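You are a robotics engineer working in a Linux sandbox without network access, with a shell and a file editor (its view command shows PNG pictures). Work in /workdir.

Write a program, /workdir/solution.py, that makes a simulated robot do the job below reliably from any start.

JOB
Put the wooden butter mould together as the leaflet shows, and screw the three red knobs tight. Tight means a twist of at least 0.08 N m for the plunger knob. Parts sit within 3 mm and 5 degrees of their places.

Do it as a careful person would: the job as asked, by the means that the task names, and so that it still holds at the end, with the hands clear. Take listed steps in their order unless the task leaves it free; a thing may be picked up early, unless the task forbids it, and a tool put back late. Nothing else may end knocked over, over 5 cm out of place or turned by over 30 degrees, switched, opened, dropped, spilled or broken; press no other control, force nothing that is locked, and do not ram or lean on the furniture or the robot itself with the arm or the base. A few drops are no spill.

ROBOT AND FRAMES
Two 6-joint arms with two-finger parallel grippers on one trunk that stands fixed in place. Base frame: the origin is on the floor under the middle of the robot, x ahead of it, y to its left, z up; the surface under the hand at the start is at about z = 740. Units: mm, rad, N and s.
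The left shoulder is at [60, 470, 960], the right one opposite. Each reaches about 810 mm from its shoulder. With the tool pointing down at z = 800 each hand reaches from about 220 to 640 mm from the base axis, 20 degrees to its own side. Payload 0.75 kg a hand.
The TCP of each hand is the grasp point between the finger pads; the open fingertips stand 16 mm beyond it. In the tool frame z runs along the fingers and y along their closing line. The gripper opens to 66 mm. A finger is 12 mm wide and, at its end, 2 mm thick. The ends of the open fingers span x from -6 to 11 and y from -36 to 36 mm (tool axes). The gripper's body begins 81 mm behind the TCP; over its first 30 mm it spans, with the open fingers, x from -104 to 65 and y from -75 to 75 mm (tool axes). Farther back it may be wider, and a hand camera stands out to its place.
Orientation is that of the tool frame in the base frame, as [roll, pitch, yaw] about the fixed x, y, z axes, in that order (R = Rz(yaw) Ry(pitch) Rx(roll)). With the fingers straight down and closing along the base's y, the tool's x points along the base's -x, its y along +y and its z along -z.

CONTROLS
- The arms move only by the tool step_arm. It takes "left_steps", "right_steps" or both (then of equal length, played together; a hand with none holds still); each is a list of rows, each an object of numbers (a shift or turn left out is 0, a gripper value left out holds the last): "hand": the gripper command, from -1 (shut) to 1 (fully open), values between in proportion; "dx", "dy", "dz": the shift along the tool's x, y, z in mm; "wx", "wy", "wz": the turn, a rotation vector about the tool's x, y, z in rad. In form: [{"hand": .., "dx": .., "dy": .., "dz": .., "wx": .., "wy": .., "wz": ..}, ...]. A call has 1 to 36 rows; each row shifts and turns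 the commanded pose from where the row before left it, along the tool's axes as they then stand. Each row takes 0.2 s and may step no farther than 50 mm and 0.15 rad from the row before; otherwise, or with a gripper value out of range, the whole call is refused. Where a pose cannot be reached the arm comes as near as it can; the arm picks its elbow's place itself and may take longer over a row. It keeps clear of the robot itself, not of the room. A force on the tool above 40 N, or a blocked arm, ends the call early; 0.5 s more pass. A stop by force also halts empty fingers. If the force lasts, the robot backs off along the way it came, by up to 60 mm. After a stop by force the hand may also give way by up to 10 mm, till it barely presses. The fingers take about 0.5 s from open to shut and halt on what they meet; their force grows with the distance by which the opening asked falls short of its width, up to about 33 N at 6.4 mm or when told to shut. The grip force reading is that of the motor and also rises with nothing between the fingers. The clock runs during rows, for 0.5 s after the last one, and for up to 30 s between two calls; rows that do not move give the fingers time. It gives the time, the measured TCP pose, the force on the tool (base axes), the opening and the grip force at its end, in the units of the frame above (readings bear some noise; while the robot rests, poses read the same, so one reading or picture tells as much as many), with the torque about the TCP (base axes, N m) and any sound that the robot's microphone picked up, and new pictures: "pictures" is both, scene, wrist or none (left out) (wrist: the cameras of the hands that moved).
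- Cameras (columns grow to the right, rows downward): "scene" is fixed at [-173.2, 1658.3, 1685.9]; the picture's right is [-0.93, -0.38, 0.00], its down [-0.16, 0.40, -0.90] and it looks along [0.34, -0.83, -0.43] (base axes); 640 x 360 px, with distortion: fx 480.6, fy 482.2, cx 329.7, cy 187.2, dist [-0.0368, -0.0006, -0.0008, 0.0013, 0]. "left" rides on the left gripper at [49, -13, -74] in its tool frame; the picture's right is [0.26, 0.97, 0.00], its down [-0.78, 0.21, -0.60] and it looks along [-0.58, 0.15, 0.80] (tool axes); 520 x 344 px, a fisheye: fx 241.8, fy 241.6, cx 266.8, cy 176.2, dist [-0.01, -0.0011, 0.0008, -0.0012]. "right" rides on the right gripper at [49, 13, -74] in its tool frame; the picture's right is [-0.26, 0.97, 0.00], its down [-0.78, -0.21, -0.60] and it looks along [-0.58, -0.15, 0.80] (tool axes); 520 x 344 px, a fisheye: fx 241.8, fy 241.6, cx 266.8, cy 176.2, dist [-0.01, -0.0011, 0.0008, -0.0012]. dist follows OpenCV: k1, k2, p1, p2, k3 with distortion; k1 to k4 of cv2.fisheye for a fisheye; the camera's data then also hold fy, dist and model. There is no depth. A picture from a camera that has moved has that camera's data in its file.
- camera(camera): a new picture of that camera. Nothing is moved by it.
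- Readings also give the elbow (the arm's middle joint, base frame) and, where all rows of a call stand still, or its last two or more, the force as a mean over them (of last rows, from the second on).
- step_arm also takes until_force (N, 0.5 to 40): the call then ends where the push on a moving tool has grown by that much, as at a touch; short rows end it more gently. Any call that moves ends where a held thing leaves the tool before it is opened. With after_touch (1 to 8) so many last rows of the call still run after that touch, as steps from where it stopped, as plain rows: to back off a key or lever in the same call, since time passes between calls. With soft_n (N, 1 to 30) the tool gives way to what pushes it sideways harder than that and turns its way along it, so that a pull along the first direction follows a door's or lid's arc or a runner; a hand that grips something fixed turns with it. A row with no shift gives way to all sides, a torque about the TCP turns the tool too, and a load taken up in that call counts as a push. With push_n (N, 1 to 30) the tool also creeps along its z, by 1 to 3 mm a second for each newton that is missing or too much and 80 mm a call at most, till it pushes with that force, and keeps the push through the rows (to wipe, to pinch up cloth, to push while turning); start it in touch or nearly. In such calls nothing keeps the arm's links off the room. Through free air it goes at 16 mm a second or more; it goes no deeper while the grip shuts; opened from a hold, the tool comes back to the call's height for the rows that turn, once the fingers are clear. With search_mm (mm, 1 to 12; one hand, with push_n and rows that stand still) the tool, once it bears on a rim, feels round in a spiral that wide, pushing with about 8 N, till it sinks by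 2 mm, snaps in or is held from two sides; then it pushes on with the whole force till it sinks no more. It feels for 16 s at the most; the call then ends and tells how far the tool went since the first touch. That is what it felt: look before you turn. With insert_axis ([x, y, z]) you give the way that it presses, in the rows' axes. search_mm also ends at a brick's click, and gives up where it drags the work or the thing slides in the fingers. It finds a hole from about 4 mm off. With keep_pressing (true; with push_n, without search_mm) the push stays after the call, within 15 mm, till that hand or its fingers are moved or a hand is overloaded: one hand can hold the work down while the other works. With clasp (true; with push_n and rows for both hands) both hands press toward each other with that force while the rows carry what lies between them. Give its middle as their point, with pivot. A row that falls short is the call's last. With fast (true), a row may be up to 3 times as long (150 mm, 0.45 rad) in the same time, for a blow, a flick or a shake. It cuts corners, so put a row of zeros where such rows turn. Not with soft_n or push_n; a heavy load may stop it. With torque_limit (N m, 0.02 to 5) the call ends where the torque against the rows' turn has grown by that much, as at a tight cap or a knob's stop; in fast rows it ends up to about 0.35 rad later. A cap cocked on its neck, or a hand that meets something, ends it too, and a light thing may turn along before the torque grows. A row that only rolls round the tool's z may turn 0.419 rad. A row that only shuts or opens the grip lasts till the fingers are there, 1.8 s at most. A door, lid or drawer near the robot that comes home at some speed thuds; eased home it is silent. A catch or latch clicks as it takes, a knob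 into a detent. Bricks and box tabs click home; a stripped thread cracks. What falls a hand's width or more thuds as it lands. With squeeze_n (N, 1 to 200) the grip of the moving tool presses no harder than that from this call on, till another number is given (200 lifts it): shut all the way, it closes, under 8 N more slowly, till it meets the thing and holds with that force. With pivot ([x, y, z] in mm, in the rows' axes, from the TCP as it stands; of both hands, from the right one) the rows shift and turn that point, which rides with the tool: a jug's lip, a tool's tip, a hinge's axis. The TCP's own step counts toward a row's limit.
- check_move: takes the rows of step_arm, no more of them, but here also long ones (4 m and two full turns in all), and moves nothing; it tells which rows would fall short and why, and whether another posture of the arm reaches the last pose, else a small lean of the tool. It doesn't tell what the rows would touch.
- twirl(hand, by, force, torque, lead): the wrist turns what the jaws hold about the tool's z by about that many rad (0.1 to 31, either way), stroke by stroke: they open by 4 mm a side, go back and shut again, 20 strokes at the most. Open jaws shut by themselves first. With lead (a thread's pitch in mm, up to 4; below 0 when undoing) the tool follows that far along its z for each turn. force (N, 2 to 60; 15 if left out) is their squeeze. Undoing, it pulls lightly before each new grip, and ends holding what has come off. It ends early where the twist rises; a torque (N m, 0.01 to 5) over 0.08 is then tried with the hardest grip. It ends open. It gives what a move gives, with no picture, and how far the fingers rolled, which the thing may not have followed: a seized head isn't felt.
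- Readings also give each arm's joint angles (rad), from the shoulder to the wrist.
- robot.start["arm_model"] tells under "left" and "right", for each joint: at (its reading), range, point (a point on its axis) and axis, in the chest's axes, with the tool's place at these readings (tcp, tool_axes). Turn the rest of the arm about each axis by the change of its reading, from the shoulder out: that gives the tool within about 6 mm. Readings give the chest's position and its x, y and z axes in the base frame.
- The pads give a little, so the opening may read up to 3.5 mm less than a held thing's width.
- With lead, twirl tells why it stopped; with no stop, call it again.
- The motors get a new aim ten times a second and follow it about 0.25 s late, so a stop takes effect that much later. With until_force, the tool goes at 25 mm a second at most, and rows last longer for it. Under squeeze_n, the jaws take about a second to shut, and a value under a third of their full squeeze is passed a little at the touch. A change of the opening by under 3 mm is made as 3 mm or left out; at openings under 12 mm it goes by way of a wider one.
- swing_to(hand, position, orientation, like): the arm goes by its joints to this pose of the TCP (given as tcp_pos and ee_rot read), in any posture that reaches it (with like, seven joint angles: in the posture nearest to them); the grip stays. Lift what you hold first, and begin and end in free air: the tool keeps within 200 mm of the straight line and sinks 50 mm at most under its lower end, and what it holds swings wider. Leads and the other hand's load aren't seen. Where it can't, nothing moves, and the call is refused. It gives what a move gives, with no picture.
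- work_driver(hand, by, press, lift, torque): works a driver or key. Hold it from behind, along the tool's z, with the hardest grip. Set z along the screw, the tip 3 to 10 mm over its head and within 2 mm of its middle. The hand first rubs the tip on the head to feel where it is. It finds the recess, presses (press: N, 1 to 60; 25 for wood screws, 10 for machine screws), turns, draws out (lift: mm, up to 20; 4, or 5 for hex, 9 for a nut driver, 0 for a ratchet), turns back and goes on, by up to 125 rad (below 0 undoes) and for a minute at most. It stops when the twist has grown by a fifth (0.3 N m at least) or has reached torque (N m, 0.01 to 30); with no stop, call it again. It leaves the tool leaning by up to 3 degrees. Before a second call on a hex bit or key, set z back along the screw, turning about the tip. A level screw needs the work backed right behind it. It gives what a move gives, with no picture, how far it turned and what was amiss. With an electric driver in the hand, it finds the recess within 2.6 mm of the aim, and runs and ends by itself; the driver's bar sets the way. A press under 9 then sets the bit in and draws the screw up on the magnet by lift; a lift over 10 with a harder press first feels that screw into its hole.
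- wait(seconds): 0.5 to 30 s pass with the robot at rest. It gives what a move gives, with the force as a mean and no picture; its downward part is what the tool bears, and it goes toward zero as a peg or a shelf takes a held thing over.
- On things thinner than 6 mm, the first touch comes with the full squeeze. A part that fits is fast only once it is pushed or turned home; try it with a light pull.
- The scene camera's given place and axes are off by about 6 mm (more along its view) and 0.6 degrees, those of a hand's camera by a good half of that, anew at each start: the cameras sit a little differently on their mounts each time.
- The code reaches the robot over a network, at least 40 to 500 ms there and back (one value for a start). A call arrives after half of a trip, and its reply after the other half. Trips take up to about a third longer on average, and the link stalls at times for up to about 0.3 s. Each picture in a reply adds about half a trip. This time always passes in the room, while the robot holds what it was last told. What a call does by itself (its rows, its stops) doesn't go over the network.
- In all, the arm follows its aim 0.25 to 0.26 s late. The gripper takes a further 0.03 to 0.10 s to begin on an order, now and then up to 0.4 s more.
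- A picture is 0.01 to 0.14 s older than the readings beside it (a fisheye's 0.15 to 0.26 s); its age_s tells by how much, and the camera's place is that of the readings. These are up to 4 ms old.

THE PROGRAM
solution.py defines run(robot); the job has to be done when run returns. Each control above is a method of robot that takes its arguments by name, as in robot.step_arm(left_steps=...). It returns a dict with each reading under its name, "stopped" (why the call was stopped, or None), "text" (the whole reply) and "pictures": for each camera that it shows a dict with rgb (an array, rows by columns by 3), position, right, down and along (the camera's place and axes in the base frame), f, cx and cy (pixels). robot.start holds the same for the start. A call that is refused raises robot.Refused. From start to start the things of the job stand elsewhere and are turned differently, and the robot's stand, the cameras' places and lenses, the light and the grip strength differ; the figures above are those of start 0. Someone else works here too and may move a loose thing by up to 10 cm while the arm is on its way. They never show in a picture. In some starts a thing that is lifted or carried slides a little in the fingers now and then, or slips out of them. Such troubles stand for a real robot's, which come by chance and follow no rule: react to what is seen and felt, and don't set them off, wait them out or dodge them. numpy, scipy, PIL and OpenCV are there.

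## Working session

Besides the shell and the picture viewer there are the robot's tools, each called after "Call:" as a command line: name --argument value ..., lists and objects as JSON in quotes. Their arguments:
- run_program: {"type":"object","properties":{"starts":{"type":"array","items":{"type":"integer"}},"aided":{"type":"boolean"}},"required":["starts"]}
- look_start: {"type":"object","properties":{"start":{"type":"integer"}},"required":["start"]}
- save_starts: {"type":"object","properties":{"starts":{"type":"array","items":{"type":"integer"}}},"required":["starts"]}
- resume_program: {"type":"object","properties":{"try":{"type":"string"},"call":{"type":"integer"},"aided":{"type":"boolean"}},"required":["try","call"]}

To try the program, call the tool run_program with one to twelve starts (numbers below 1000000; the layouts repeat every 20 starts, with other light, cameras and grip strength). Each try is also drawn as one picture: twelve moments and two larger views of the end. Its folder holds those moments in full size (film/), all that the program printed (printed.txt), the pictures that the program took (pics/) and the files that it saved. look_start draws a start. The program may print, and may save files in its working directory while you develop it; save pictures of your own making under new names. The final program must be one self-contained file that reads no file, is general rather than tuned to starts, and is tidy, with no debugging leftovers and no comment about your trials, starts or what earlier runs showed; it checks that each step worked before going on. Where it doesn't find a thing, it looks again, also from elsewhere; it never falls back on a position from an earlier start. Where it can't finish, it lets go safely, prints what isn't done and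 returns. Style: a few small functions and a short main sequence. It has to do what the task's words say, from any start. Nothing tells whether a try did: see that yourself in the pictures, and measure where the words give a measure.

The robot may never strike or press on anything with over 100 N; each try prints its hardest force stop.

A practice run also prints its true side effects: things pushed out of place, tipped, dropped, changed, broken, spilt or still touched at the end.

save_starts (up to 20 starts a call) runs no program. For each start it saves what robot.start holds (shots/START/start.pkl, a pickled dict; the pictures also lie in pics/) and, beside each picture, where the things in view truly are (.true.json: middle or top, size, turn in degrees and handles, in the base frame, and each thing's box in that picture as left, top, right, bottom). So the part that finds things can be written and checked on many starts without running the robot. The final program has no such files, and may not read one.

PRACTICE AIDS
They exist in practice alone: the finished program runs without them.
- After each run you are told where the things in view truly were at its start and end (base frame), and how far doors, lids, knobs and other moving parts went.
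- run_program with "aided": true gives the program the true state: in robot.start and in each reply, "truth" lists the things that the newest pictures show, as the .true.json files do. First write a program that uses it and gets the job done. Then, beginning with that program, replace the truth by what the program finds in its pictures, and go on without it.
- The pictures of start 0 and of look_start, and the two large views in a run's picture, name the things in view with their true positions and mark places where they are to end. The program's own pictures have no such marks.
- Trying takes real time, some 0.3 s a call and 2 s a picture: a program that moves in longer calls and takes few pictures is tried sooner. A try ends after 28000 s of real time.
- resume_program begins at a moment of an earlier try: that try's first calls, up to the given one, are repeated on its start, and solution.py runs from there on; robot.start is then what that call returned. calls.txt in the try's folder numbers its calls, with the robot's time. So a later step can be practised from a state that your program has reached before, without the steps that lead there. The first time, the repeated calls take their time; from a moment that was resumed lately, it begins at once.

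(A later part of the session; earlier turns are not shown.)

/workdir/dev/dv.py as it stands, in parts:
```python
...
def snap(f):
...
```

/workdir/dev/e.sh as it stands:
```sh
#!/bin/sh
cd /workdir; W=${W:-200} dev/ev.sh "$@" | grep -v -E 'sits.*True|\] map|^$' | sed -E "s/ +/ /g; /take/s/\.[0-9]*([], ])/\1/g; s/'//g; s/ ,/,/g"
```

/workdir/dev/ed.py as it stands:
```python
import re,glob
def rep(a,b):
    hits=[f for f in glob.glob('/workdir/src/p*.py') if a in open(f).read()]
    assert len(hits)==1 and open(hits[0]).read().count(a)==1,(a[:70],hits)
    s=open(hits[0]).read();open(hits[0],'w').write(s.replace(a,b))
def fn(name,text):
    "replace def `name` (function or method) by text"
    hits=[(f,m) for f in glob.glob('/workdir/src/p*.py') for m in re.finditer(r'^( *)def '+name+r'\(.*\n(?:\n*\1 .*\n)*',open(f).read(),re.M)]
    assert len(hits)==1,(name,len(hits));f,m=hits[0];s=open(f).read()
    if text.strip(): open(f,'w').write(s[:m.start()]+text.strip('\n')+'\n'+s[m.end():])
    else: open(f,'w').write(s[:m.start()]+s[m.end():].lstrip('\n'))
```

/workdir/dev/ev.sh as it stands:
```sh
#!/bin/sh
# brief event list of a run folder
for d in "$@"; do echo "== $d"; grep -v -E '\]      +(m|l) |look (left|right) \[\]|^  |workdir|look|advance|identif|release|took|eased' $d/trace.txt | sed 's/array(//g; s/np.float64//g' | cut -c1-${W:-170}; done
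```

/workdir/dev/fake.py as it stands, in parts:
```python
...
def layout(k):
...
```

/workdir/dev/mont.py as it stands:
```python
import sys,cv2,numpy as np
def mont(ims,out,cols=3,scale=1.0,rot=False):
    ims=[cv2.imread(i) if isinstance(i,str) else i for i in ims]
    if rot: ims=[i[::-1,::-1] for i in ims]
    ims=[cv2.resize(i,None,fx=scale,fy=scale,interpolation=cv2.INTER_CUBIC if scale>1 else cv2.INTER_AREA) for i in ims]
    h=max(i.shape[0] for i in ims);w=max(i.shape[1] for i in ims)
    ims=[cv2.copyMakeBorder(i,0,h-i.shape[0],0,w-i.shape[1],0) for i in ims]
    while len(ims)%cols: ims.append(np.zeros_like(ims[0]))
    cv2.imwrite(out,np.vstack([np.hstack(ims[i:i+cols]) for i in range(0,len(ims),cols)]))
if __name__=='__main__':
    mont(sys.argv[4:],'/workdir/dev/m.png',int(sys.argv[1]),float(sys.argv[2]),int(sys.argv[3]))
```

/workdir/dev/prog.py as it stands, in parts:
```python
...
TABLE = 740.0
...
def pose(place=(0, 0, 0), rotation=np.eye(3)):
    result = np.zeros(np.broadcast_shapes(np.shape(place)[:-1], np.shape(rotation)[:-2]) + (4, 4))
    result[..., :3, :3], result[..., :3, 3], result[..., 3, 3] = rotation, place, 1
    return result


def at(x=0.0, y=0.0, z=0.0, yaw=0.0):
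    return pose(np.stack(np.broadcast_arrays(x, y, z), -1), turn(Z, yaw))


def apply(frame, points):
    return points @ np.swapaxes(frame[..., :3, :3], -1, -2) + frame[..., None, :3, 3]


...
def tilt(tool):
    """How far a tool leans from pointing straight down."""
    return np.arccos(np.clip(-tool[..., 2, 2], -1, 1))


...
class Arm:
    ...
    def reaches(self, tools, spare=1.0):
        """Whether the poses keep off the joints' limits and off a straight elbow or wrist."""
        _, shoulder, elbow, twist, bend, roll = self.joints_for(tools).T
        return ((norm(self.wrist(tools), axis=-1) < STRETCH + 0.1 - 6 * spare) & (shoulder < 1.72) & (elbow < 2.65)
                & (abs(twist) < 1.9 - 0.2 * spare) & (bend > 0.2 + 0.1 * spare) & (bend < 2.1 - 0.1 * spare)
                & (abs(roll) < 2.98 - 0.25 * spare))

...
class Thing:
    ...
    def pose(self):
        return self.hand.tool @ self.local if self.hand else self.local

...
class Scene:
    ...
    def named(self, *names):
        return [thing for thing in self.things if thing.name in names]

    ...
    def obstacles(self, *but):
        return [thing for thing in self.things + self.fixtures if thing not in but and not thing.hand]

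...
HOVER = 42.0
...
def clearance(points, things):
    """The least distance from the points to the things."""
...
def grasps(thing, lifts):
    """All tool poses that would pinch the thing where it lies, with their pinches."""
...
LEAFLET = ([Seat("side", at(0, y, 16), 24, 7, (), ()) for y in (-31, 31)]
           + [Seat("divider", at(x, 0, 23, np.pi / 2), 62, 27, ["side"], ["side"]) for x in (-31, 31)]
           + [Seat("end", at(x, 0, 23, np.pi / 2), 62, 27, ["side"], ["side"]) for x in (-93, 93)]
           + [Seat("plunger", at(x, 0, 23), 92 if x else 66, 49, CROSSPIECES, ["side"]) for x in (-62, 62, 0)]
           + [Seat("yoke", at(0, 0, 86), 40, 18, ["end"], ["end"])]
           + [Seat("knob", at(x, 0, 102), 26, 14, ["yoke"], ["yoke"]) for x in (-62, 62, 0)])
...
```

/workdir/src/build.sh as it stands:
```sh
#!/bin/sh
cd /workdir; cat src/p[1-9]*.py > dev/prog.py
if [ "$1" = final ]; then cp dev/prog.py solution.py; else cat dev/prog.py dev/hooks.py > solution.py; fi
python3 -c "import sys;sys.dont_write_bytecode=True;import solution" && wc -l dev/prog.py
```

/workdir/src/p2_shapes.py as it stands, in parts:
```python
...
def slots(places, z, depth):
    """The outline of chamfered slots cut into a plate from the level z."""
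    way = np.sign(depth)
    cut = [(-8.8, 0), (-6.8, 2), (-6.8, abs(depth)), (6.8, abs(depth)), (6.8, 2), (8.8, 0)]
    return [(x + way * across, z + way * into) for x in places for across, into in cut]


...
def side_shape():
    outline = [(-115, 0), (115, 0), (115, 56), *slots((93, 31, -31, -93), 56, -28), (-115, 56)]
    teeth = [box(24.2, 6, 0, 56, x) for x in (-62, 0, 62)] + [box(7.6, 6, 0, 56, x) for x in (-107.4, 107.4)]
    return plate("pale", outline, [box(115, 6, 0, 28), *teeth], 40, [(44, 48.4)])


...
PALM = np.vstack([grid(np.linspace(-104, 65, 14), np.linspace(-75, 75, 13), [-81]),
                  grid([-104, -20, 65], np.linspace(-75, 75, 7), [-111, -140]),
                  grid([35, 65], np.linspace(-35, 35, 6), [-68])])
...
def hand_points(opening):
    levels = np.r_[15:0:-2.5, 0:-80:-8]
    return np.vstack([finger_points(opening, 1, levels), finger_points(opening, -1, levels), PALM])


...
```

```bash
cd /workdir/src; PYTHONPATH=../dev python3 - <<'EOF'
from ed import *
rep("[(-8.8, 0), (-6.8, 2), (-6.8, abs(depth)), (6.8, abs(depth)), (6.8, 2), (8.8, 0)]","[(-8.35, 0), (-6.55, 1.8), (-6.55, abs(depth)), (6.55, abs(depth)), (6.55, 1.8), (8.35, 0)]")
rep("56, -28)","56, -28.6)")
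rep("np.r_[15:0:-2.5, 0:-80:-8]","np.r_[15:-10:-2.5, -10:-80:-8]")
rep("[(44, 48.4)]","[(49, 48.4)]")
EOF
./build.sh; cd ..; dev/e.sh runs/021_start904 | cut -c1-170 | head -20; ls runs/021_start904/snap*; ls runs/021_start913/snap* | tail -2; cat dev/fake.py
```

```text
1547 dev/prog.py
== runs/021_start904
[36 t86] locate plunger
[45 t123] located plunger [641.79 -32.93 740.69 0.37 0.17 161.99]
[45 t123] take (base, left, [400, 12, 740 ]), tilt, 0, goal, [352, -23, 740 ]))
[73 t170] locate base
[83 t196] located base [347.98 -34.31 740. 0. 0. 165.41]
[83 t196] take (side, left, [451, 393, 748 ]), tilt, 0, goal, [355, -4, 756 ]))
[103 t230] PRINT Trying again: FORCED DROP 85.
[106 t234] locate side
[117 t255] located side [448.91 393.38 750.11 -14.07 14.22 -90.58]
[117 t255] take (side, left, [448, 393, 750]), tilt, 0, goal, [355, -4, 756 ]))
[159 t320] BLOCKED 3.5 in 18 Fz 11.5 [-0.33 -0.48 3.54 -0.06 -0.49 0.18]
[183 t355] PRINT Trying again: the mould is not where it was.
[183 t355] locate base
[193 t382] located base [347.68 -34.49 740. 0. 0. -14.64]
[193 t382] locate side
[300 t723] PRINT Stopped, as the side cannot be found. Not done: fit the next side, fit the next side, fit the next divider, fit the next divider, fit the next end, fit t
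[301 t758] END
[301 t758] cpu 151.49281559800002
runs/021_start904/snap_0045_id_plunger.pkl
runs/021_start904/snap_0083_adv.pkl
runs/021_start904/snap_0083_id_base.pkl
runs/021_start904/snap_0117_adv.pkl
runs/021_start904/snap_0117_id_side.pkl
runs/021_start904/snap_0193_id_base.pkl
runs/021_start904/snap_0204_id_side.pkl
runs/021_start904/snap_0248_id_side.pkl
runs/021_start904/snap_0257_id_side.pkl
runs/021_start904/snap_0300_id_side.pkl
runs/021_start913/snap_0789_id_plunger.pkl
runs/021_start913/snap_0838_adv.pkl
"kinematic dry run of the job logic with perfect perception"
from dv import *
import json
class Fake:
    Refused=Exception
    def __init__(s):
        s.start=pickle.load(open('/workdir/shots/0/start.pkl','rb'));s.op={'left':66,'right':66};s.rows=0;s.calls=0
        s.T={h:pose(s.start[h+'_tcp_pos'],Rotation.from_euler('xyz',s.start[h+'_ee_rot']).as_matrix()) for h in s.op}
    def reply(s):
        r={'stopped':None,'text':'','pictures':{}};s.calls+=1
        for h,T in s.T.items(): r.update({h+'_tcp_pos':T[:3,3],h+'_ee_rot':Rotation.from_matrix(T[:3,:3]).as_euler('xyz'),h+'_opening':s.op[h],h+'_ft_force':[0,0,0],h+'_joint angles':np.insert(inverse(at(-60,-470 if h=='left' else 470,-960)@T)*((-1,1,1,-1,1,-1) if h=='left' else 1),2,0)})
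        return r
    def step_arm(s,**k):
        for h in s.op:
            for w in k.get(h+'_steps',[]):
                v=np.array([w.get(n,0) for n in('dx','dy','dz','wx','wy','wz')],float);assert norm(v[:3])<=50 and norm(v[3:])<=.15
                s.T[h]=s.T[h]@moved(pose(),v);s.rows+=1
                q=inverse(at(-60,-470 if h=='left' else 470,-960)@s.T[h]);assert abs(q[5])<3.03 and q[4]>.12 and q[2]>.4,q
                if 'hand' in w:s.op[h]=33*(w['hand']+1) or s.width
        return s.reply()
    def swing_to(s,hand,position,orientation): s.T[hand]=pose(position,Rotation.from_euler('xyz',orientation).as_matrix());return s.reply()
    def twirl(s,**k): return s.reply()
def layout(k):
    T={}
    src=[json.load(open(f'/workdir/shots/{k}/pics/000_{c}.true.json'))['things'] for c in('scene','left','right')]
    f=f'/workdir/dev/truth{k}.pkl'
    if os.path.exists(f):src.append(pickle.load(open(f,'rb')))
    for t in sum(src,[]):
        if t['name'] in NAME:T[NAME[t['name']],tuple(t['centre'][:2])]=at(*t['centre'][:2],round(t['foot_top_z'][0]),np.radians(t['yaw']))
    D={}
    for (n,_),P in T.items():D.setdefault(n,[]).append(P)
    if 'long rack' not in D:D['long rack']=[at(z=-8)@(D['side'][0]+D['side'][1])/2]
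    return D
def go(k,tweak=None):
    R=Fake();D=layout(k);out=[]
    if tweak:tweak(D)
    def mt(scene,views):
        stock(scene)
        for t in scene.things:t.local=D[t.name].pop() if D[t.name] else at(300,-400,740);t.lost=False
        y=scene.named('yoke')[0];b=scene.named('base')[0]
        L=Thing('leaflet',at(700,b.pose[1,3]+40,TABLE))
        while min(room(L,L.pose,t) for t in scene.things)<25:L.local=at(5)@L.local
        scene.fixtures.append(L)
    def tk(scene,m):
        R.width=m.pinch.width;out.append(f"{m.thing.name[:2]}{m.arm.name[0].upper()}{np.degrees(tilt(m.thing.pose@m.grip)):.0f}"+('' if m.goal[2,3]>741 else '~' if not m.pinch.lifts else '_'));_take(scene,m)
        if m.thing.name=='base':out[-1]+='(%d,%d,%d)'%(*m.goal[:2,3],np.degrees(gap(m.thing.pose,m.goal)[5]))
    def low(arm,tip,goal,*a,**k):arm.follow(np.array([goal@inv(tip)]));return 0
    prog.map_table=mt;prog.take=tk;prog.ease=low;prog.lead_for=lambda *a:np.zeros(6);Scene.measure=lambda *a:True;prog.View=lambda *a:None;Arm.picture=lambda s:None;prog.find_camera=lambda *a:True
    prog.look=lambda *a:None;prog.check_standing=lambda *a:True;prog.check_held=prog.check_mould=lambda *a:None;prog.print=lambda *a:out.append('!'+str(a[0])) if isinstance(a[0],str) and 'knob stops' not in a[0] else None
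    t0=time.time()
    try:prog.run(R)
    except Exception as e:
        out.append('FAIL '+repr(e))
        if not isinstance(e,(Mishap,Unfinished)):import traceback;traceback.print_exc()
    print(k,round(time.time()-t0),R.calls,R.rows,' '.join(out),flush=True)
_take=prog.take
if __name__=='__main__':
    for k in sys.argv[1:]:go(int(k))
```

```bash
cd /workdir/dev; cat > p9.py <<'EOF'
from dv import *
from collections import Counter
def why(s,t):
    C=Counter()
    for tool,pinch in grasps(t,True):
        for arm in s.arms:
            above=tool@at(z=-HOVER);pts=apply(np.array([tool,above]),hand_points(pinch.opening))
            if tilt(tool)>1.06:continue
            if not arm.reaches(np.array([tool,above,at(z=25)@tool])).all():r='reach'
            elif apply(tool,PALM)[:,2].min()<TABLE+8:r='palm'
            elif clearance(pts,[t])<1:r='self'
            else:
                c,n=min((clearance(pts,[o]),o.name) for o in s.obstacles(t));r='OK' if c>3 else f'{n} {c:.0f}'
            C[arm.name,pinch.width,r]+=1
    print(t.name,t.pose[:3,3],dict(C))
if __name__=='__main__':
    s,i,truth=snap(sys.argv[1]);print([(t.name,t.pose[:2,3]) for t in s.fixtures])
    for t in s.named(LEAFLET[i].kind):
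        if not t.seat:why(s,t)
EOF
python3 p9.py ../runs/021_start904/snap_0117_adv.pkl; python3 p9.py ../runs/021_start913/snap_0838_adv.pkl; python3 - <<'EOF'
from fake import *
for k in range(20):
    D=layout(k);print(k,*[f"{n[:4]}({P[0,3]:.0f},{P[1,3]:.0f})s{min(np.hypot(P[0,3]-60,abs(P[1,3])-470),999):.0f}" for n in ('plunger','knob','yoke','end','side') for P in D[n] if np.hypot(P[0,3]-60,abs(P[1,3])-470)>660],[n for n,c in (('plunger',3),('knob',3),('yoke',1)) if len(D[n])<c])
EOF
```

```text
[('trunk', array([0., 0.])), ('leaflet', array([729.,  81.]))]
side [492.76 392.59 748.  ] {('left', 12, 'self'): 12, ('right', 12, 'reach'): 50, ('left', 12, 'side -1'): 16, ('left', 12, 'side -2'): 16, ('left', 12, 'side -3'): 4, ('left', 12, 'palm'): 2, ('left', 48.4, 'reach'): 38, ('right', 48.4, 'reach'): 50, ('left', 48.4, 'OK'): 12}
side [448.91 393.38 750.11] {('left', 12, 'self'): 6, ('right', 12, 'reach'): 46, ('left', 12, 'side -5'): 1, ('left', 12, 'side -3'): 16, ('left', 12, 'side -4'): 19, ('left', 12, 'palm'): 4, ('left', 48.4, 'reach'): 37, ('right', 48.4, 'reach'): 50, ('left', 48.4, 'OK'): 10, ('left', 48.4, 'side 2'): 1, ('left', 48.4, 'side 1'): 2}
[('trunk', array([0., 0.])), ('leaflet', array([695.05, 137.21]))]
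plunger [772.12 367.66 740.  ] {('left', 16, 'leaflet -26'): 2, ('right', 16, 'reach'): 600, ('left', 16, 'leaflet -28'): 3, ('left', 16, 'leaflet -34'): 1, ('left', 16, 'reach'): 577, ('left', 16, 'leaflet -27'): 3, ('left', 16, 'leaflet -31'): 1, ('left', 16, 'leaflet -32'): 1, ('left', 16, 'leaflet -33'): 2, ('left', 16, 'leaflet -5'): 5, ('left', 16, 'leaflet -7'): 1, ('left', 16, 'leaflet -14'): 2, ('left', 16, 'leaflet -16'): 1, ('left', 16, 'leaflet -30'): 1}
0 plun(776,238)s753 plun(744,402)s687 knob(654,-72)s715 yoke(636,101)s684 []
1 plun(722,510)s663 knob(717,-157)s728 yoke(631,36)s717 []
2 plun(697,281)s664 knob(647,-142)s672 []
3 plun(751,548)s695 knob(698,120)s728 end(605,-66)s678 []
4 plun(645,-24)s736 plun(760,430)s701 []
5 yoke(655,-109)s696 []
6 yoke(654,-75)s713 []
7 plun(733,487)s673 []
8 knob(605,10)s713 []
9 knob(663,-151)s682 yoke(638,64)s706 []
10 plun(685,105)s724 plun(731,375)s678 knob(734,-384)s679 []
11 yoke(602,-41)s691 []
12 plun(756,421)s698 yoke(655,97)s702 []
13 plun(776,367)s723 yoke(625,39)s711 []
14 plun(657,142)s681 knob(720,-223)s705 ['knob']
15 yoke(663,82)s717 end(667,-201)s664 []
16 yoke(639,69)s704 []
17 yoke(593,40)s685 []
18 yoke(659,133)s687 end(669,-207)s663 []
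19 yoke(650,113)s690 end(686,-193)s685 []
```

```bash
cd /workdir; wc -l src/*.py; ls dev; ls runs
```

```text
   91 src/p1_geometry.py
  158 src/p2_shapes.py
  207 src/p3_arm.py
  183 src/p4_vision.py
  314 src/p5_scene.py
  118 src/p6_plan.py
  235 src/p7_act.py
  241 src/p8_job.py
 1547 total
__pycache__
a1.py
a2.py
a3.py
basic.py
bund.py
c1.pkl
c1.py
c2.pkl
c2.py
c3.py
ca.pkl
cb.pkl
col.pkl
col.py
dry.py
dv.py
e.sh
ed.py
ev.sh
f1.py
f2.py
f3.py
f4.py
fake.py
fing.pkl
fr.pkl
fr1.py
fr2.py
fr3.py
fr4.py
fr5.py
h1.py
h2.py
h3.py
h4.py
h5.py
hooks.py
i1.py
i2.py
i3.py
j1.py
k1.py
k5.py
k6.py
k7.py
kin0.py
lay.png
lay.py
m.png
mont.py
mounts.pkl
o1.py
o2.py
old4.py
p9.py
prog.py
q1.py
replay.txt
rp.py
s1.py
s2.py
scenes.png
sol021.py
t0.py
tr.sh
truth0.pkl
truth10.pkl
truth11.pkl
truth12.pkl
truth2.pkl
truth3.pkl
truth4.pkl
truth5.pkl
truth6.pkl
truth8.pkl
tt.py
vis0.py
vis1.py
w1.py
w2.py
w3.py
x1.py
002_start1
003_start0
004_start0
005_start0
006_start0
007_start0
008_start1
008_start7
008_start9
009_start0
010_start0
010_start10
010_start11
010_start12
010_start2
010_start3
010_start4
010_start5
010_start6
010_start8
011_start13
011_start7
012_start0
012_start13
012_start4
012_start7
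013_start0
014_start0
015_start0
015_start13
015_start4
015_start7
016_start4
016_start7
017_start7
018_start7
019_start7
020_start27
020_start904
021_start27
021_start904
021_start913
022_start27
023_start27
024_start27
025_start27
```

```bash
cd /workdir; cat src/p1_geometry.py src/p2_shapes.py src/p3_arm.py
```

```text
"""Put the wooden butter mould together and screw its three knobs tight.

The hand cameras find the parts by colour and measure them by fitting their edges. One Kalman
filter holds the parts' poses and the errors of both arms. The base is drawn to where both hands
reach it; then each part is looked at, taken, measured in the fingers, eased home and checked.
"""
from collections import namedtuple
from contextlib import suppress
from copy import deepcopy
from functools import cache, cached_property, partial
from itertools import product

import cv2
import numpy as np
from numpy.linalg import inv, norm
from scipy.ndimage import grey_erosion
from scipy.optimize import lsq_linear
from scipy.spatial import cKDTree
from scipy.spatial.transform import Rotation

TABLE = 740.0
X, Y, Z = np.eye(3)
RANDOM = np.random.default_rng(0)


class Mishap(Exception):
    """A move or a check went wrong; the step can be tried again."""


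class Unfinished(Exception):
    """The job cannot be brought to its end."""


# ---------------------------------------------------------------------------------------------
# Poses are 4 x 4 matrices; a step is a shift and a rotation vector. Most helpers take stacks.

def unit(vectors):
    return vectors / np.maximum(norm(vectors, axis=-1, keepdims=True), 1e-12)


def turn(axis, angle=1.0):
    vectors = np.multiply.outer(angle, axis)
    return Rotation.from_rotvec(vectors.reshape(-1, 3)).as_matrix().reshape(*vectors.shape, 3)


def pose(place=(0, 0, 0), rotation=np.eye(3)):
    result = np.zeros(np.broadcast_shapes(np.shape(place)[:-1], np.shape(rotation)[:-2]) + (4, 4))
    result[..., :3, :3], result[..., :3, 3], result[..., 3, 3] = rotation, place, 1
    return result


def at(x=0.0, y=0.0, z=0.0, yaw=0.0):
    return pose(np.stack(np.broadcast_arrays(x, y, z), -1), turn(Z, yaw))


def apply(frame, points):
    return points @ np.swapaxes(frame[..., :3, :3], -1, -2) + frame[..., None, :3, 3]


def moved(frame, step):
    """The frame shifted, and turned about its own origin, in the outer axes."""
    return pose(frame[..., :3, 3] + step[..., :3], turn(step[..., 3:]) @ frame[..., :3, :3])


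def gap(start, end):
    """The step that moves start to end."""
    rotation = Rotation.from_matrix(end[..., :3, :3] @ np.swapaxes(start[..., :3, :3], -1, -2))
    return np.concatenate([end[..., :3, 3] - start[..., :3, 3], rotation.as_rotvec()], -1)


def lever(centre, frame):
    """The matrix that makes a frame's own step of a step about centre."""
    result = np.eye(6)
    result[:3, 3:] = np.cross(np.eye(3), frame[:3, 3] - centre).T
    return result


def tilt(tool):
    """How far a tool leans from pointing straight down."""
    return np.arccos(np.clip(-tool[..., 2, 2], -1, 1))


def flat(shift, yaw):
    """The spread of a step on a level surface."""
    return np.array([shift, shift, 0, 0, 0, yaw])


def grid(*axes):
    return np.stack(np.meshgrid(*axes, indexing="ij"), -1).reshape(-1, len(axes)).astype(float)


# ---------------------------------------------------------------------------------------------
# The things, upright, with the origin in the middle of the underside. An edge is sampled as
# rows of (point, run to the next point, normal of one face, normal of the other face).

Shape = namedtuple("Shape", "colour edges boxes pinches symmetry rests", defaults=((), 2, ()))
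Pinch = namedtuple("Pinch", "point axis width opening lifts tool_x", defaults=(True, 3))


def edge(start, end, normal, other, spacing=2.5):
    run = np.subtract(end, start)
    count = max(1, round(norm(run) / spacing))
    return np.array([[start + run * (i + 0.5) / count, run / count, normal, other] for i in range(count)])


def prism(outline, low, high, floor=-Z):
    """The edges of an anticlockwise outline drawn up along z; a clockwise one is a hole."""
    corners = np.c_[outline, np.zeros(len(outline))]
    following = np.roll(corners, -1, 0)
    normals = np.cross(unit(following - corners), Z)
    return np.vstack([line for i, (a, b) in enumerate(zip(corners, following)) for line in (
        edge(a + high * Z, b + high * Z, normals[i], Z),
        edge(a + low * Z, b + low * Z, normals[i], floor),
        edge(a + low * Z, a + high * Z, normals[i], normals[i - 1]))])


def lathe(profile, count=40):
    """The edges of a body turned from a (radius, height) profile."""
    points = np.insert(np.array(profile, float), 1, 0, 1)
    normals = np.cross(Y, unit(np.diff(points, axis=0)))
    pitch, lines = 2 * np.pi / count, []
    for point, following, below, above in zip(points[1:], points[2:], normals, normals[1:]):
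        lines.append([[point, Y * point[0] * pitch, below, above]])
        if above[0] > 0.1:
            lines.append(edge(point, following, turn(Z, pitch / 2) @ above, turn(Z, -pitch / 2) @ above))
    return np.vstack([np.vstack(lines) @ turn(Z, pitch * i) for i in range(count)])


def oblong(half_x, half_y, x=0, y=0):
    return np.array([(-1, -1), (1, -1), (1, 1), (-1, 1)]) * (half_x, half_y) + (x, y)


def box(half_x, half_y, low, high, x=0, y=0):
    return [(x - half_x, y - half_y, low), (x + half_x, y + half_y, high)]


def pillar(radius, low, high):
    return [box(radius * np.cos(a), radius * np.sin(a), low, high) for a in (0.35, 0.785, 1.22)]


def slots(places, z, depth):
    """The outline of chamfered slots cut into a plate from the level z."""
    way = np.sign(depth)
    cut = [(-8.35, 0), (-6.55, 1.8), (-6.55, abs(depth)), (6.55, abs(depth)), (6.55, 1.8), (8.35, 0)]
    return [(x + way * across, z + way * into) for x in places for across, into in cut]


def plate(colour, outline, boxes, grip_height, tabs):
    """A plate is taken by its faces, or edgewise by one of its tabs, given by height and width."""
    pinches = [Pinch(grip_height * Z, Y, 12, 23)] + [Pinch(z * Z, X, width, width + 7) for z, width in tabs]
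    return Shape(colour, prism(outline, -6, 6) @ turn(X, -np.pi / 2), boxes, pinches, 2, (np.pi / 2,))


def side_shape():
    outline = [(-115, 0), (115, 0), (115, 56), *slots((93, 31, -31, -93), 56, -28.6), (-115, 56)]
    teeth = [box(24.2, 6, 0, 56, x) for x in (-62, 0, 62)] + [box(7.6, 6, 0, 56, x) for x in (-107.4, 107.4)]
    return plate("pale", outline, [box(115, 6, 0, 28), *teeth], 40, [(49, 48.4)])


def crosspiece_shape(colour, height, tenon=()):
    outline = [(-53, 0), *slots((-31, 31), 0, 22.5), (53, 0), (53, height), *tenon, (-53, height)]
    legs = [box(24.2, 6, 0, 30), box(7.6, 6, 0, 30, -45.4), box(7.6, 6, 0, 30, 45.4)]
    top = max(z for _, z in outline)
    tabs = [(9, 48.4), (74, 21.6)] if tenon else [(9, 48.4)]
    return plate(colour, outline, [box(53, 6, 22.5, height), box(10.8, 6, 30, top), *legs], 0.7 * top, tabs)


def yoke_shape():
    ring = turn(Z, np.arange(24) * np.pi / 12)[:, :2, 0] * 8.6
    holes = [ring + (x, 0) for x in (-62, 0, 62)] + [oblong(6.75, 11.75, x) for x in (-93, 93)]
    edges = np.vstack([prism(oblong(115, 22), 0, 11.8)] + [prism(hole[::-1], 0, 11.8) for hole in holes])
    boxes = [box(86.2, 22, 0, 11.8)] + [part for s in (1, -1) for part in (
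        box(7.6, 22, 0, 11.8, 107.4 * s), box(115, 5.1, 0, 11.8, 0, 16.9 * s))]
    webs = [Pinch((x, y, 12), X, 15.2, 22, False) for x in (-107.4, 107.4) for y in (-6, -3, 0, 3, 6)]
    return Shape("russet", edges, boxes, [Pinch(6 * Z, Y, 44, 60), *webs])


def plunger_shape():
    stem = lathe([(0, 15), (8, 15), (8, 76), (6, 79), (3.25, 79), (3.25, 89), (0, 89)])
    pinches = [Pinch(58 * Z, turn(Z, i * np.pi / 12) @ X, 16, 34) for i in range(12)]
    return Shape("pale", np.vstack([prism(oblong(24, 24), 0, 15), stem]),
                 [box(24, 24, 0, 15), *pillar(8, 0, 76), box(2.3, 2.3, 0, 89)], pinches, 4, (1.57, 1.84))


def knob_shape():
    edges = lathe([(0, 0), (12.2, 0), (16, 7.8), (16, 19.3), (11.3, 26), (0, 26)])
    pinches = [Pinch(11.5 * Z, turn(Z, i * np.pi / 12) @ X, 29.5, 43, tool_x=0) for i in range(12)]
    return Shape("red", edges, [*pillar(15.7, 7.7, 19.2), box(7.8, 7.8, 0, 26)], pinches, 12, (np.pi / 2, np.pi))


def base_shape():
    grooves = [prism(oblong(116.5, 7, 0, y)[::-1], 16, 23, Z) for y in (-31, 31)]
    rim = [part for s in (1, -1) for part in (box(140, 13.5, 0, 23, 0, 51.5 * s), box(11.7, 65, 0, 23, 128.3 * s))]
    ridge = [Pinch((x, 0, 24.5), Y, 48, 58, False) for x in (0, -35, 35, -70, 70)]
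    return Shape("dark", np.vstack([prism(oblong(140, 65), 0, 23), *grooves]),
                 [box(140, 65, 0, 16), box(140, 24, 0, 23), *rim], ridge)


def rack_shape(half_x, half_y, rows):
    grooves = [prism(oblong(half_x - 11.5, 8.2, 0, y)[::-1], 8, 20, Z) for y in rows]
    return Shape("any", np.vstack([prism(oblong(half_x, half_y), 0, 20), *grooves]), [box(half_x, half_y, 0, 20)])


RACKS = {"long rack": {-21: "side", 21: "side"},
         "short rack": {-66: "divider", -22: "divider", 22: "end", 66: "end"}}
TENON = [(10.8, 63), (10.8, 79), (8.8, 81), (-8.8, 81), (-10.8, 79), (-10.8, 63)]
SHAPES = {
    "base": base_shape(),
    "side": side_shape(),
    "divider": crosspiece_shape("pale", 49),
    "end": crosspiece_shape("russet", 63, TENON),
    "plunger": plunger_shape(),
    "yoke": yoke_shape(),
    "knob": knob_shape(),
    "long rack": rack_shape(130, 40, RACKS["long rack"]),
    "short rack": rack_shape(67, 85, RACKS["short rack"]),
    "leaflet": Shape(None, None, [box(60, 215, 0, 45 * (i + 1), 60 + 15 * i) for i in range(6)]),
    "trunk": Shape(None, None, [box(170, 700, 0, 100)]),
}

# Sections through a finger in the tool frame: z, x and y of both inner corners, outer y; y counts from the pad.
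FINGER = np.array([(15, -1.5, 0, 9, 0, 2), (-20, -13.7, 3.5, 16, 3.5, 17.5), (-40, -21, 5.5, 20, 5.5, 22),
                   (-52, -25, 6.5, 30.5, 8.2, 23), (-60, -22, 6.5, 31, 8.3, 23), (-80, -12, 6.5, 19, 8.5, 23)])
PALM = np.vstack([grid(np.linspace(-104, 65, 14), np.linspace(-75, 75, 13), [-81]),
                  grid([-104, -20, 65], np.linspace(-75, 75, 7), [-111, -140]),
                  grid([35, 65], np.linspace(-35, 35, 6), [-68])])


def finger_points(opening, side, levels):
    """The corners of one finger's sections at these levels of the tool's z."""
    sections = np.array([np.interp(levels, FINGER[::-1, 0], column[::-1]) for column in FINGER.T]).T
    return (sections[:, [[1, 2, 0], [3, 4, 0], [1, 5, 0], [3, 5, 0]]].reshape(-1, 3) + opening / 2 * Y) * (1, side, 1)


@cache
def hand_points(opening):
    levels = np.r_[15:-10:-2.5, -10:-80:-8]
    return np.vstack([finger_points(opening, 1, levels), finger_points(opening, -1, levels), PALM])


def fingers_shape(opening):
    """The lines of the fingers that stand out in their own camera's picture."""
    lines = np.vstack([edge((-24.5, 6.4, -50), (-1.1, -0.1, 14.9), -Y, -Z, 1.5),
                       edge((-1.1, -0.1, 14.9), (8.8, -0.1, 14.9), -Y, Z, 0.7),
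                       edge((8.8, 2.0, 14.9), (15.8, 17.1, -20), X, Y, 1.0)])
    lines[:, 0, 1] += opening / 2
    return Shape("black", np.vstack([lines, lines * (1, -1, 1)]), [])


# ---------------------------------------------------------------------------------------------
# The arms

UPPER_ARM, ELBOW_SET = np.hypot(300, 59.55), np.arctan2(59.55, 300)
FOREARM, HAND, STRETCH = 300.0, 199.85, 597.0
STICKY = np.array([False, True, True, False, False, False])


def forward(joints):
    """The tool's pose, from the shoulder."""
    upper = turn(Z, joints[0]) @ turn(Y, joints[1])
    fore = upper @ turn(Y, joints[2])
    tool = fore @ turn(Z, joints[3]) @ turn(Y, joints[4]) @ turn(Z, joints[5])
    return pose((upper @ turn(Y, ELBOW_SET) * UPPER_ARM + fore * FOREARM + tool * HAND) @ Z, tool)


def inverse(tool):
    """The joint angles for tool poses given from the shoulder."""
    x, y, z = (tool[..., :3, 3] - tool[..., :3, 2] * HAND).T
    cosine = (x * x + y * y + z * z - UPPER_ARM ** 2 - FOREARM ** 2) / (2 * UPPER_ARM * FOREARM)
    bend, swing = np.arccos(np.clip(cosine, -1, 1)), np.arctan2(y, x)
    pitch = np.arctan2(np.hypot(x, y), z) - np.arctan2(FOREARM * np.sin(bend), UPPER_ARM + FOREARM * np.cos(bend))
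    wrist = turn(Y, -pitch - bend) @ turn(Z, -swing) @ tool[..., :3, :3]
    return np.stack([swing, pitch - ELBOW_SET, bend + ELBOW_SET, np.arctan2(wrist[..., 1, 2], wrist[..., 0, 2]),
                     np.arccos(np.clip(wrist[..., 2, 2], -1, 1)), np.arctan2(wrist[..., 2, 1], -wrist[..., 2, 0])], -1)


def lead_for(joints, heading):
    """What the joints have to be told beyond their goal to overcome weight and friction."""
    load = (np.sin(joints[1] + ELBOW_SET) + np.sin(joints[1] + joints[2])) / 2
    return (heading * (2, 10 + 12 * load, 7, 2, 3, 2) - (0, 25 * load, 4, 0, 0, 0)) / 1000


def tool_at(x, y, z, yaw=0.0, lean_x=0.0, lean_y=0.0):
    """A tool pointing down, turned by yaw and then leant about a level axis."""
    return pose((x, y, z), turn((lean_x, lean_y, 0)) @ turn(Z, yaw) @ turn(Y, np.pi))


class Arm:
    """One arm with its gripper and camera. Its poses are true ones, not the motors' readings."""

    # The errors: of the shoulder's pose, of each joint, of the camera's mount, and passing play.
    SPREAD = np.r_[3, 3, 6, [0.008] * 3, [0.025] * 6, [3.5] * 3, [0.005] * 3, [0.4] * 3, [0.0025] * 3]

    def __init__(self, robot, name, side):
        self.robot, self.name, self.side = robot, name, side
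        self.shoulder = at(60, 470 * side, 960)
        self.errors = np.zeros(len(self.SPREAD))
        self.note(robot.start)
        self.lose_aim()
        picture = robot.start["pictures"][name]
        axes = Rotation.from_matrix(np.transpose([picture[key] for key in ("right", "down", "along")]))
        self.mount = inv(self.reading) @ pose(picture["position"], axes.as_matrix())

    def note(self, reply):
        self.joints = np.delete(reply[self.name + "_joint angles"], 2) * (-self.side, 1, 1, -self.side, 1, -self.side)
        self.reading = self.shoulder @ forward(self.joints)
        self.opening, self.bearing = reply[self.name + "_opening"], reply[self.name + "_ft_force"][2]
        return reply

    def correct(self, step):
        self.errors = self.errors + step

    def tool_for(self, joints, errors):
        return moved(moved(self.shoulder, errors[:6]) @ forward(joints + errors[6:12]), errors[18:])

    def camera_for(self, joints, errors):
        return self.tool_for(joints, errors) @ moved(self.mount, errors[12:18])

    def joints_for(self, tool):
        shoulder = moved(self.shoulder, self.errors[:6])
        return inverse(inv(shoulder) @ moved(tool, -self.errors[18:])) - self.errors[6:12]

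    @property
    def tool(self):
        return self.tool_for(self.joints, self.errors)

    def wrist(self, tool):
        return tool[..., :3, 3] - tool[..., :3, 2] * HAND - self.shoulder[:3, 3] - self.errors[:3]

    def line_to(self, place):
        """The direction from the shoulder to a place."""
        x, y = place[:2, 3] - self.shoulder[:2, 3]
        return np.arctan2(y, x)

    def reaches(self, tools, spare=1.0):
        """Whether the poses keep off the joints' limits and off a straight elbow or wrist."""
        _, shoulder, elbow, twist, bend, roll = self.joints_for(tools).T
        return ((norm(self.wrist(tools), axis=-1) < STRETCH + 0.1 - 6 * spare) & (shoulder < 1.72) & (elbow < 2.65)
                & (abs(twist) < 1.9 - 0.2 * spare) & (bend > 0.2 + 0.1 * spare) & (bend < 2.1 - 0.1 * spare)
                & (abs(roll) < 2.98 - 0.25 * spare))

    def stance(self, tool):
        """The arguments of tool_at for this pose, with the yaw that the wrist's roll allows."""
        lean = unit(np.cross(-Z, tool[:3, 2])) * tilt(tool)
        ahead, wrist = -turn(-lean) @ tool[:3, 0], self.wrist(tool)
        yaw = np.unwrap([np.arctan2(wrist[1], wrist[0]), np.arctan2(ahead[1], ahead[0])])[1]
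        return np.r_[tool[:3, 3], yaw, lean[:2]]

    def drawn_in(self, tool):
        """The pose, brought toward the shoulder as far as the arm's length asks."""
        x, y, z = self.wrist(tool)
        excess = max(0, 1 - np.sqrt(STRETCH ** 2 - z * z) / np.hypot(x, y))
        return at(-x * excess, -y * excess) @ tool

    def path(self, corners, stride=32):
        """Poses one row apart, from the first corner through the others."""
        stances, poses = [self.stance(corner) for corner in corners], []
        for start, end in zip(stances, stances[1:]):
            change = end - start
            count = int(max(norm(change[:3]) / stride, (abs(change[3]) + norm(change[4:])) / 0.11)) + 1
            poses += [self.drawn_in(tool_at(*(start + change * (i + 1) / count))) for i in range(count)]
        return np.array(poses)

    def call(self, control, **arguments):
        try:
            return self.note(getattr(self.robot, control)(**arguments))
        except self.robot.Refused as refusal:
            self.lose_aim()
            raise Mishap(f"the {self.name} arm refused a move") from refusal

    def lose_aim(self):
        self.aim, self.aim_known, self.heading = self.reading, False, np.zeros(6)

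    def send(self, rows, **options):
        for first in range(0, len(rows), 36):
            reply = self.call("step_arm", **{self.name + "_steps": rows[first:first + 36]}, **options)
            if reason := reply["stopped"] or "out of reach" in reply["text"] and "out of reach":
                self.lose_aim()
                if "torque grew" not in reason:
                    raise Mishap(f"the {self.name} arm stopped ({reason})")
        return reply

    def drive(self, aims):
        """Give the joints these aims, one after the other."""
        rows = []
        for joints in aims:
            step = gap(self.aim, self.shoulder @ forward(joints))
            count = int(max(norm(step[:3]) / 48, norm(step[3:]) / 0.145)) + 1
            for _ in range(count):
                own = (step / count).reshape(2, 3) @ self.aim[:3, :3]
                rows.append(dict(zip(("dx", "dy", "dz", "wx", "wy", "wz"), own.ravel().tolist())))
                self.aim = moved(self.aim, step / count)
        self.send(rows)

    def follow(self, poses):
        """Go through the poses, taking up the shoulder's friction wherever it has to turn back."""
        postures, aims = [self.joints, *self.joints_for(poses)], []
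        for last, joints in zip(postures, postures[1:]):
            before, self.heading = self.heading, np.where(abs(joints - last) > 0.002, np.sign(joints - last), self.heading)
            if self.heading[1] != before[1]:
                aims.append(last + lead_for(last, self.heading))
            aims.append(joints + lead_for(joints, self.heading))
        self.drive(aims)

    def creep(self, tip, step, way):
        """Move a frame on the tool by a short step. Shoulder and elbow only turn as they would along the way."""
        heading = np.sign(self.joints_for(at(*way) @ self.tool) - self.joints)
        kept = inverse(inv(self.shoulder) @ self.aim) - self.joints
        lead = np.where(STICKY & (heading != self.heading), lead_for(self.joints, heading), kept)
        nudged = np.array([self.tool_for(self.joints + nudge, self.errors) for nudge in 1e-6 * np.eye(6)])
        weights = np.diag([1, 1, 1, 60, 60, 60.0])
        weights[:3, :3] -= 0.6 * np.outer(way, way)
        bounds = [np.where(STICKY & (heading == -sign), 0, sign) for sign in (-1, 1)]
        change = lsq_linear(weights @ gap(self.tool @ tip, nudged @ tip).T / 1e-6, weights @ step, bounds, "bvls").x
        self.heading = heading
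        self.drive([self.joints + lead + change])

    def rise(self, height):
        self.follow(self.path([self.tool, at(z=height) @ self.tool], 14))

    def relax(self):
        """Stop pressing on whatever the tool touches."""
        self.heading = np.zeros(6)
        self.drive([self.joints + lead_for(self.joints, self.heading)])

    def renew_aim(self):
        """In free air, give the motors a known aim where a stop has left it uncertain."""
        if not self.aim_known:
            self.aim = self.shoulder @ forward(self.joints + lead_for(self.joints, self.heading))
            angles = Rotation.from_matrix(self.aim[:3, :3]).as_euler("xyz")
            self.call("swing_to", hand=self.name, position=self.aim[:3, 3].tolist(), orientation=angles.tolist())
            self.aim_known = True

    def open_to(self, opening):
        self.send([{"hand": opening / 33 - 1}, {"dz": 0.0}])

    def shut_on(self, width, squeeze=200):
        """Shut the fingers. Tells whether they met a thing of this width."""
        self.send([{"hand": -1.0}, {"dz": 0.0}], squeeze_n=squeeze)
        return -4.5 < self.opening - width < 2.5

    def roll(self, angle, **options):
        """Roll the wrist to this angle. Tells whether a rising twist stopped it."""
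        change = angle - self.joints[5]
        count = int(abs(change) / 0.3) + 1
        self.aim = self.aim @ at(yaw=change)
        return bool(self.send([{"wz": float(change / count)}] * count, **options)["stopped"])

    def twist(self):
        """The torque about the vertical, as a mean of several readings."""
        return np.mean([self.send([{"dz": 0.0}])[self.name + "_ft_torque"][2] for _ in range(6)])

    def picture(self):
        return self.send([{"dz": 0.0}], pictures="wrist")["pictures"][self.name]
```

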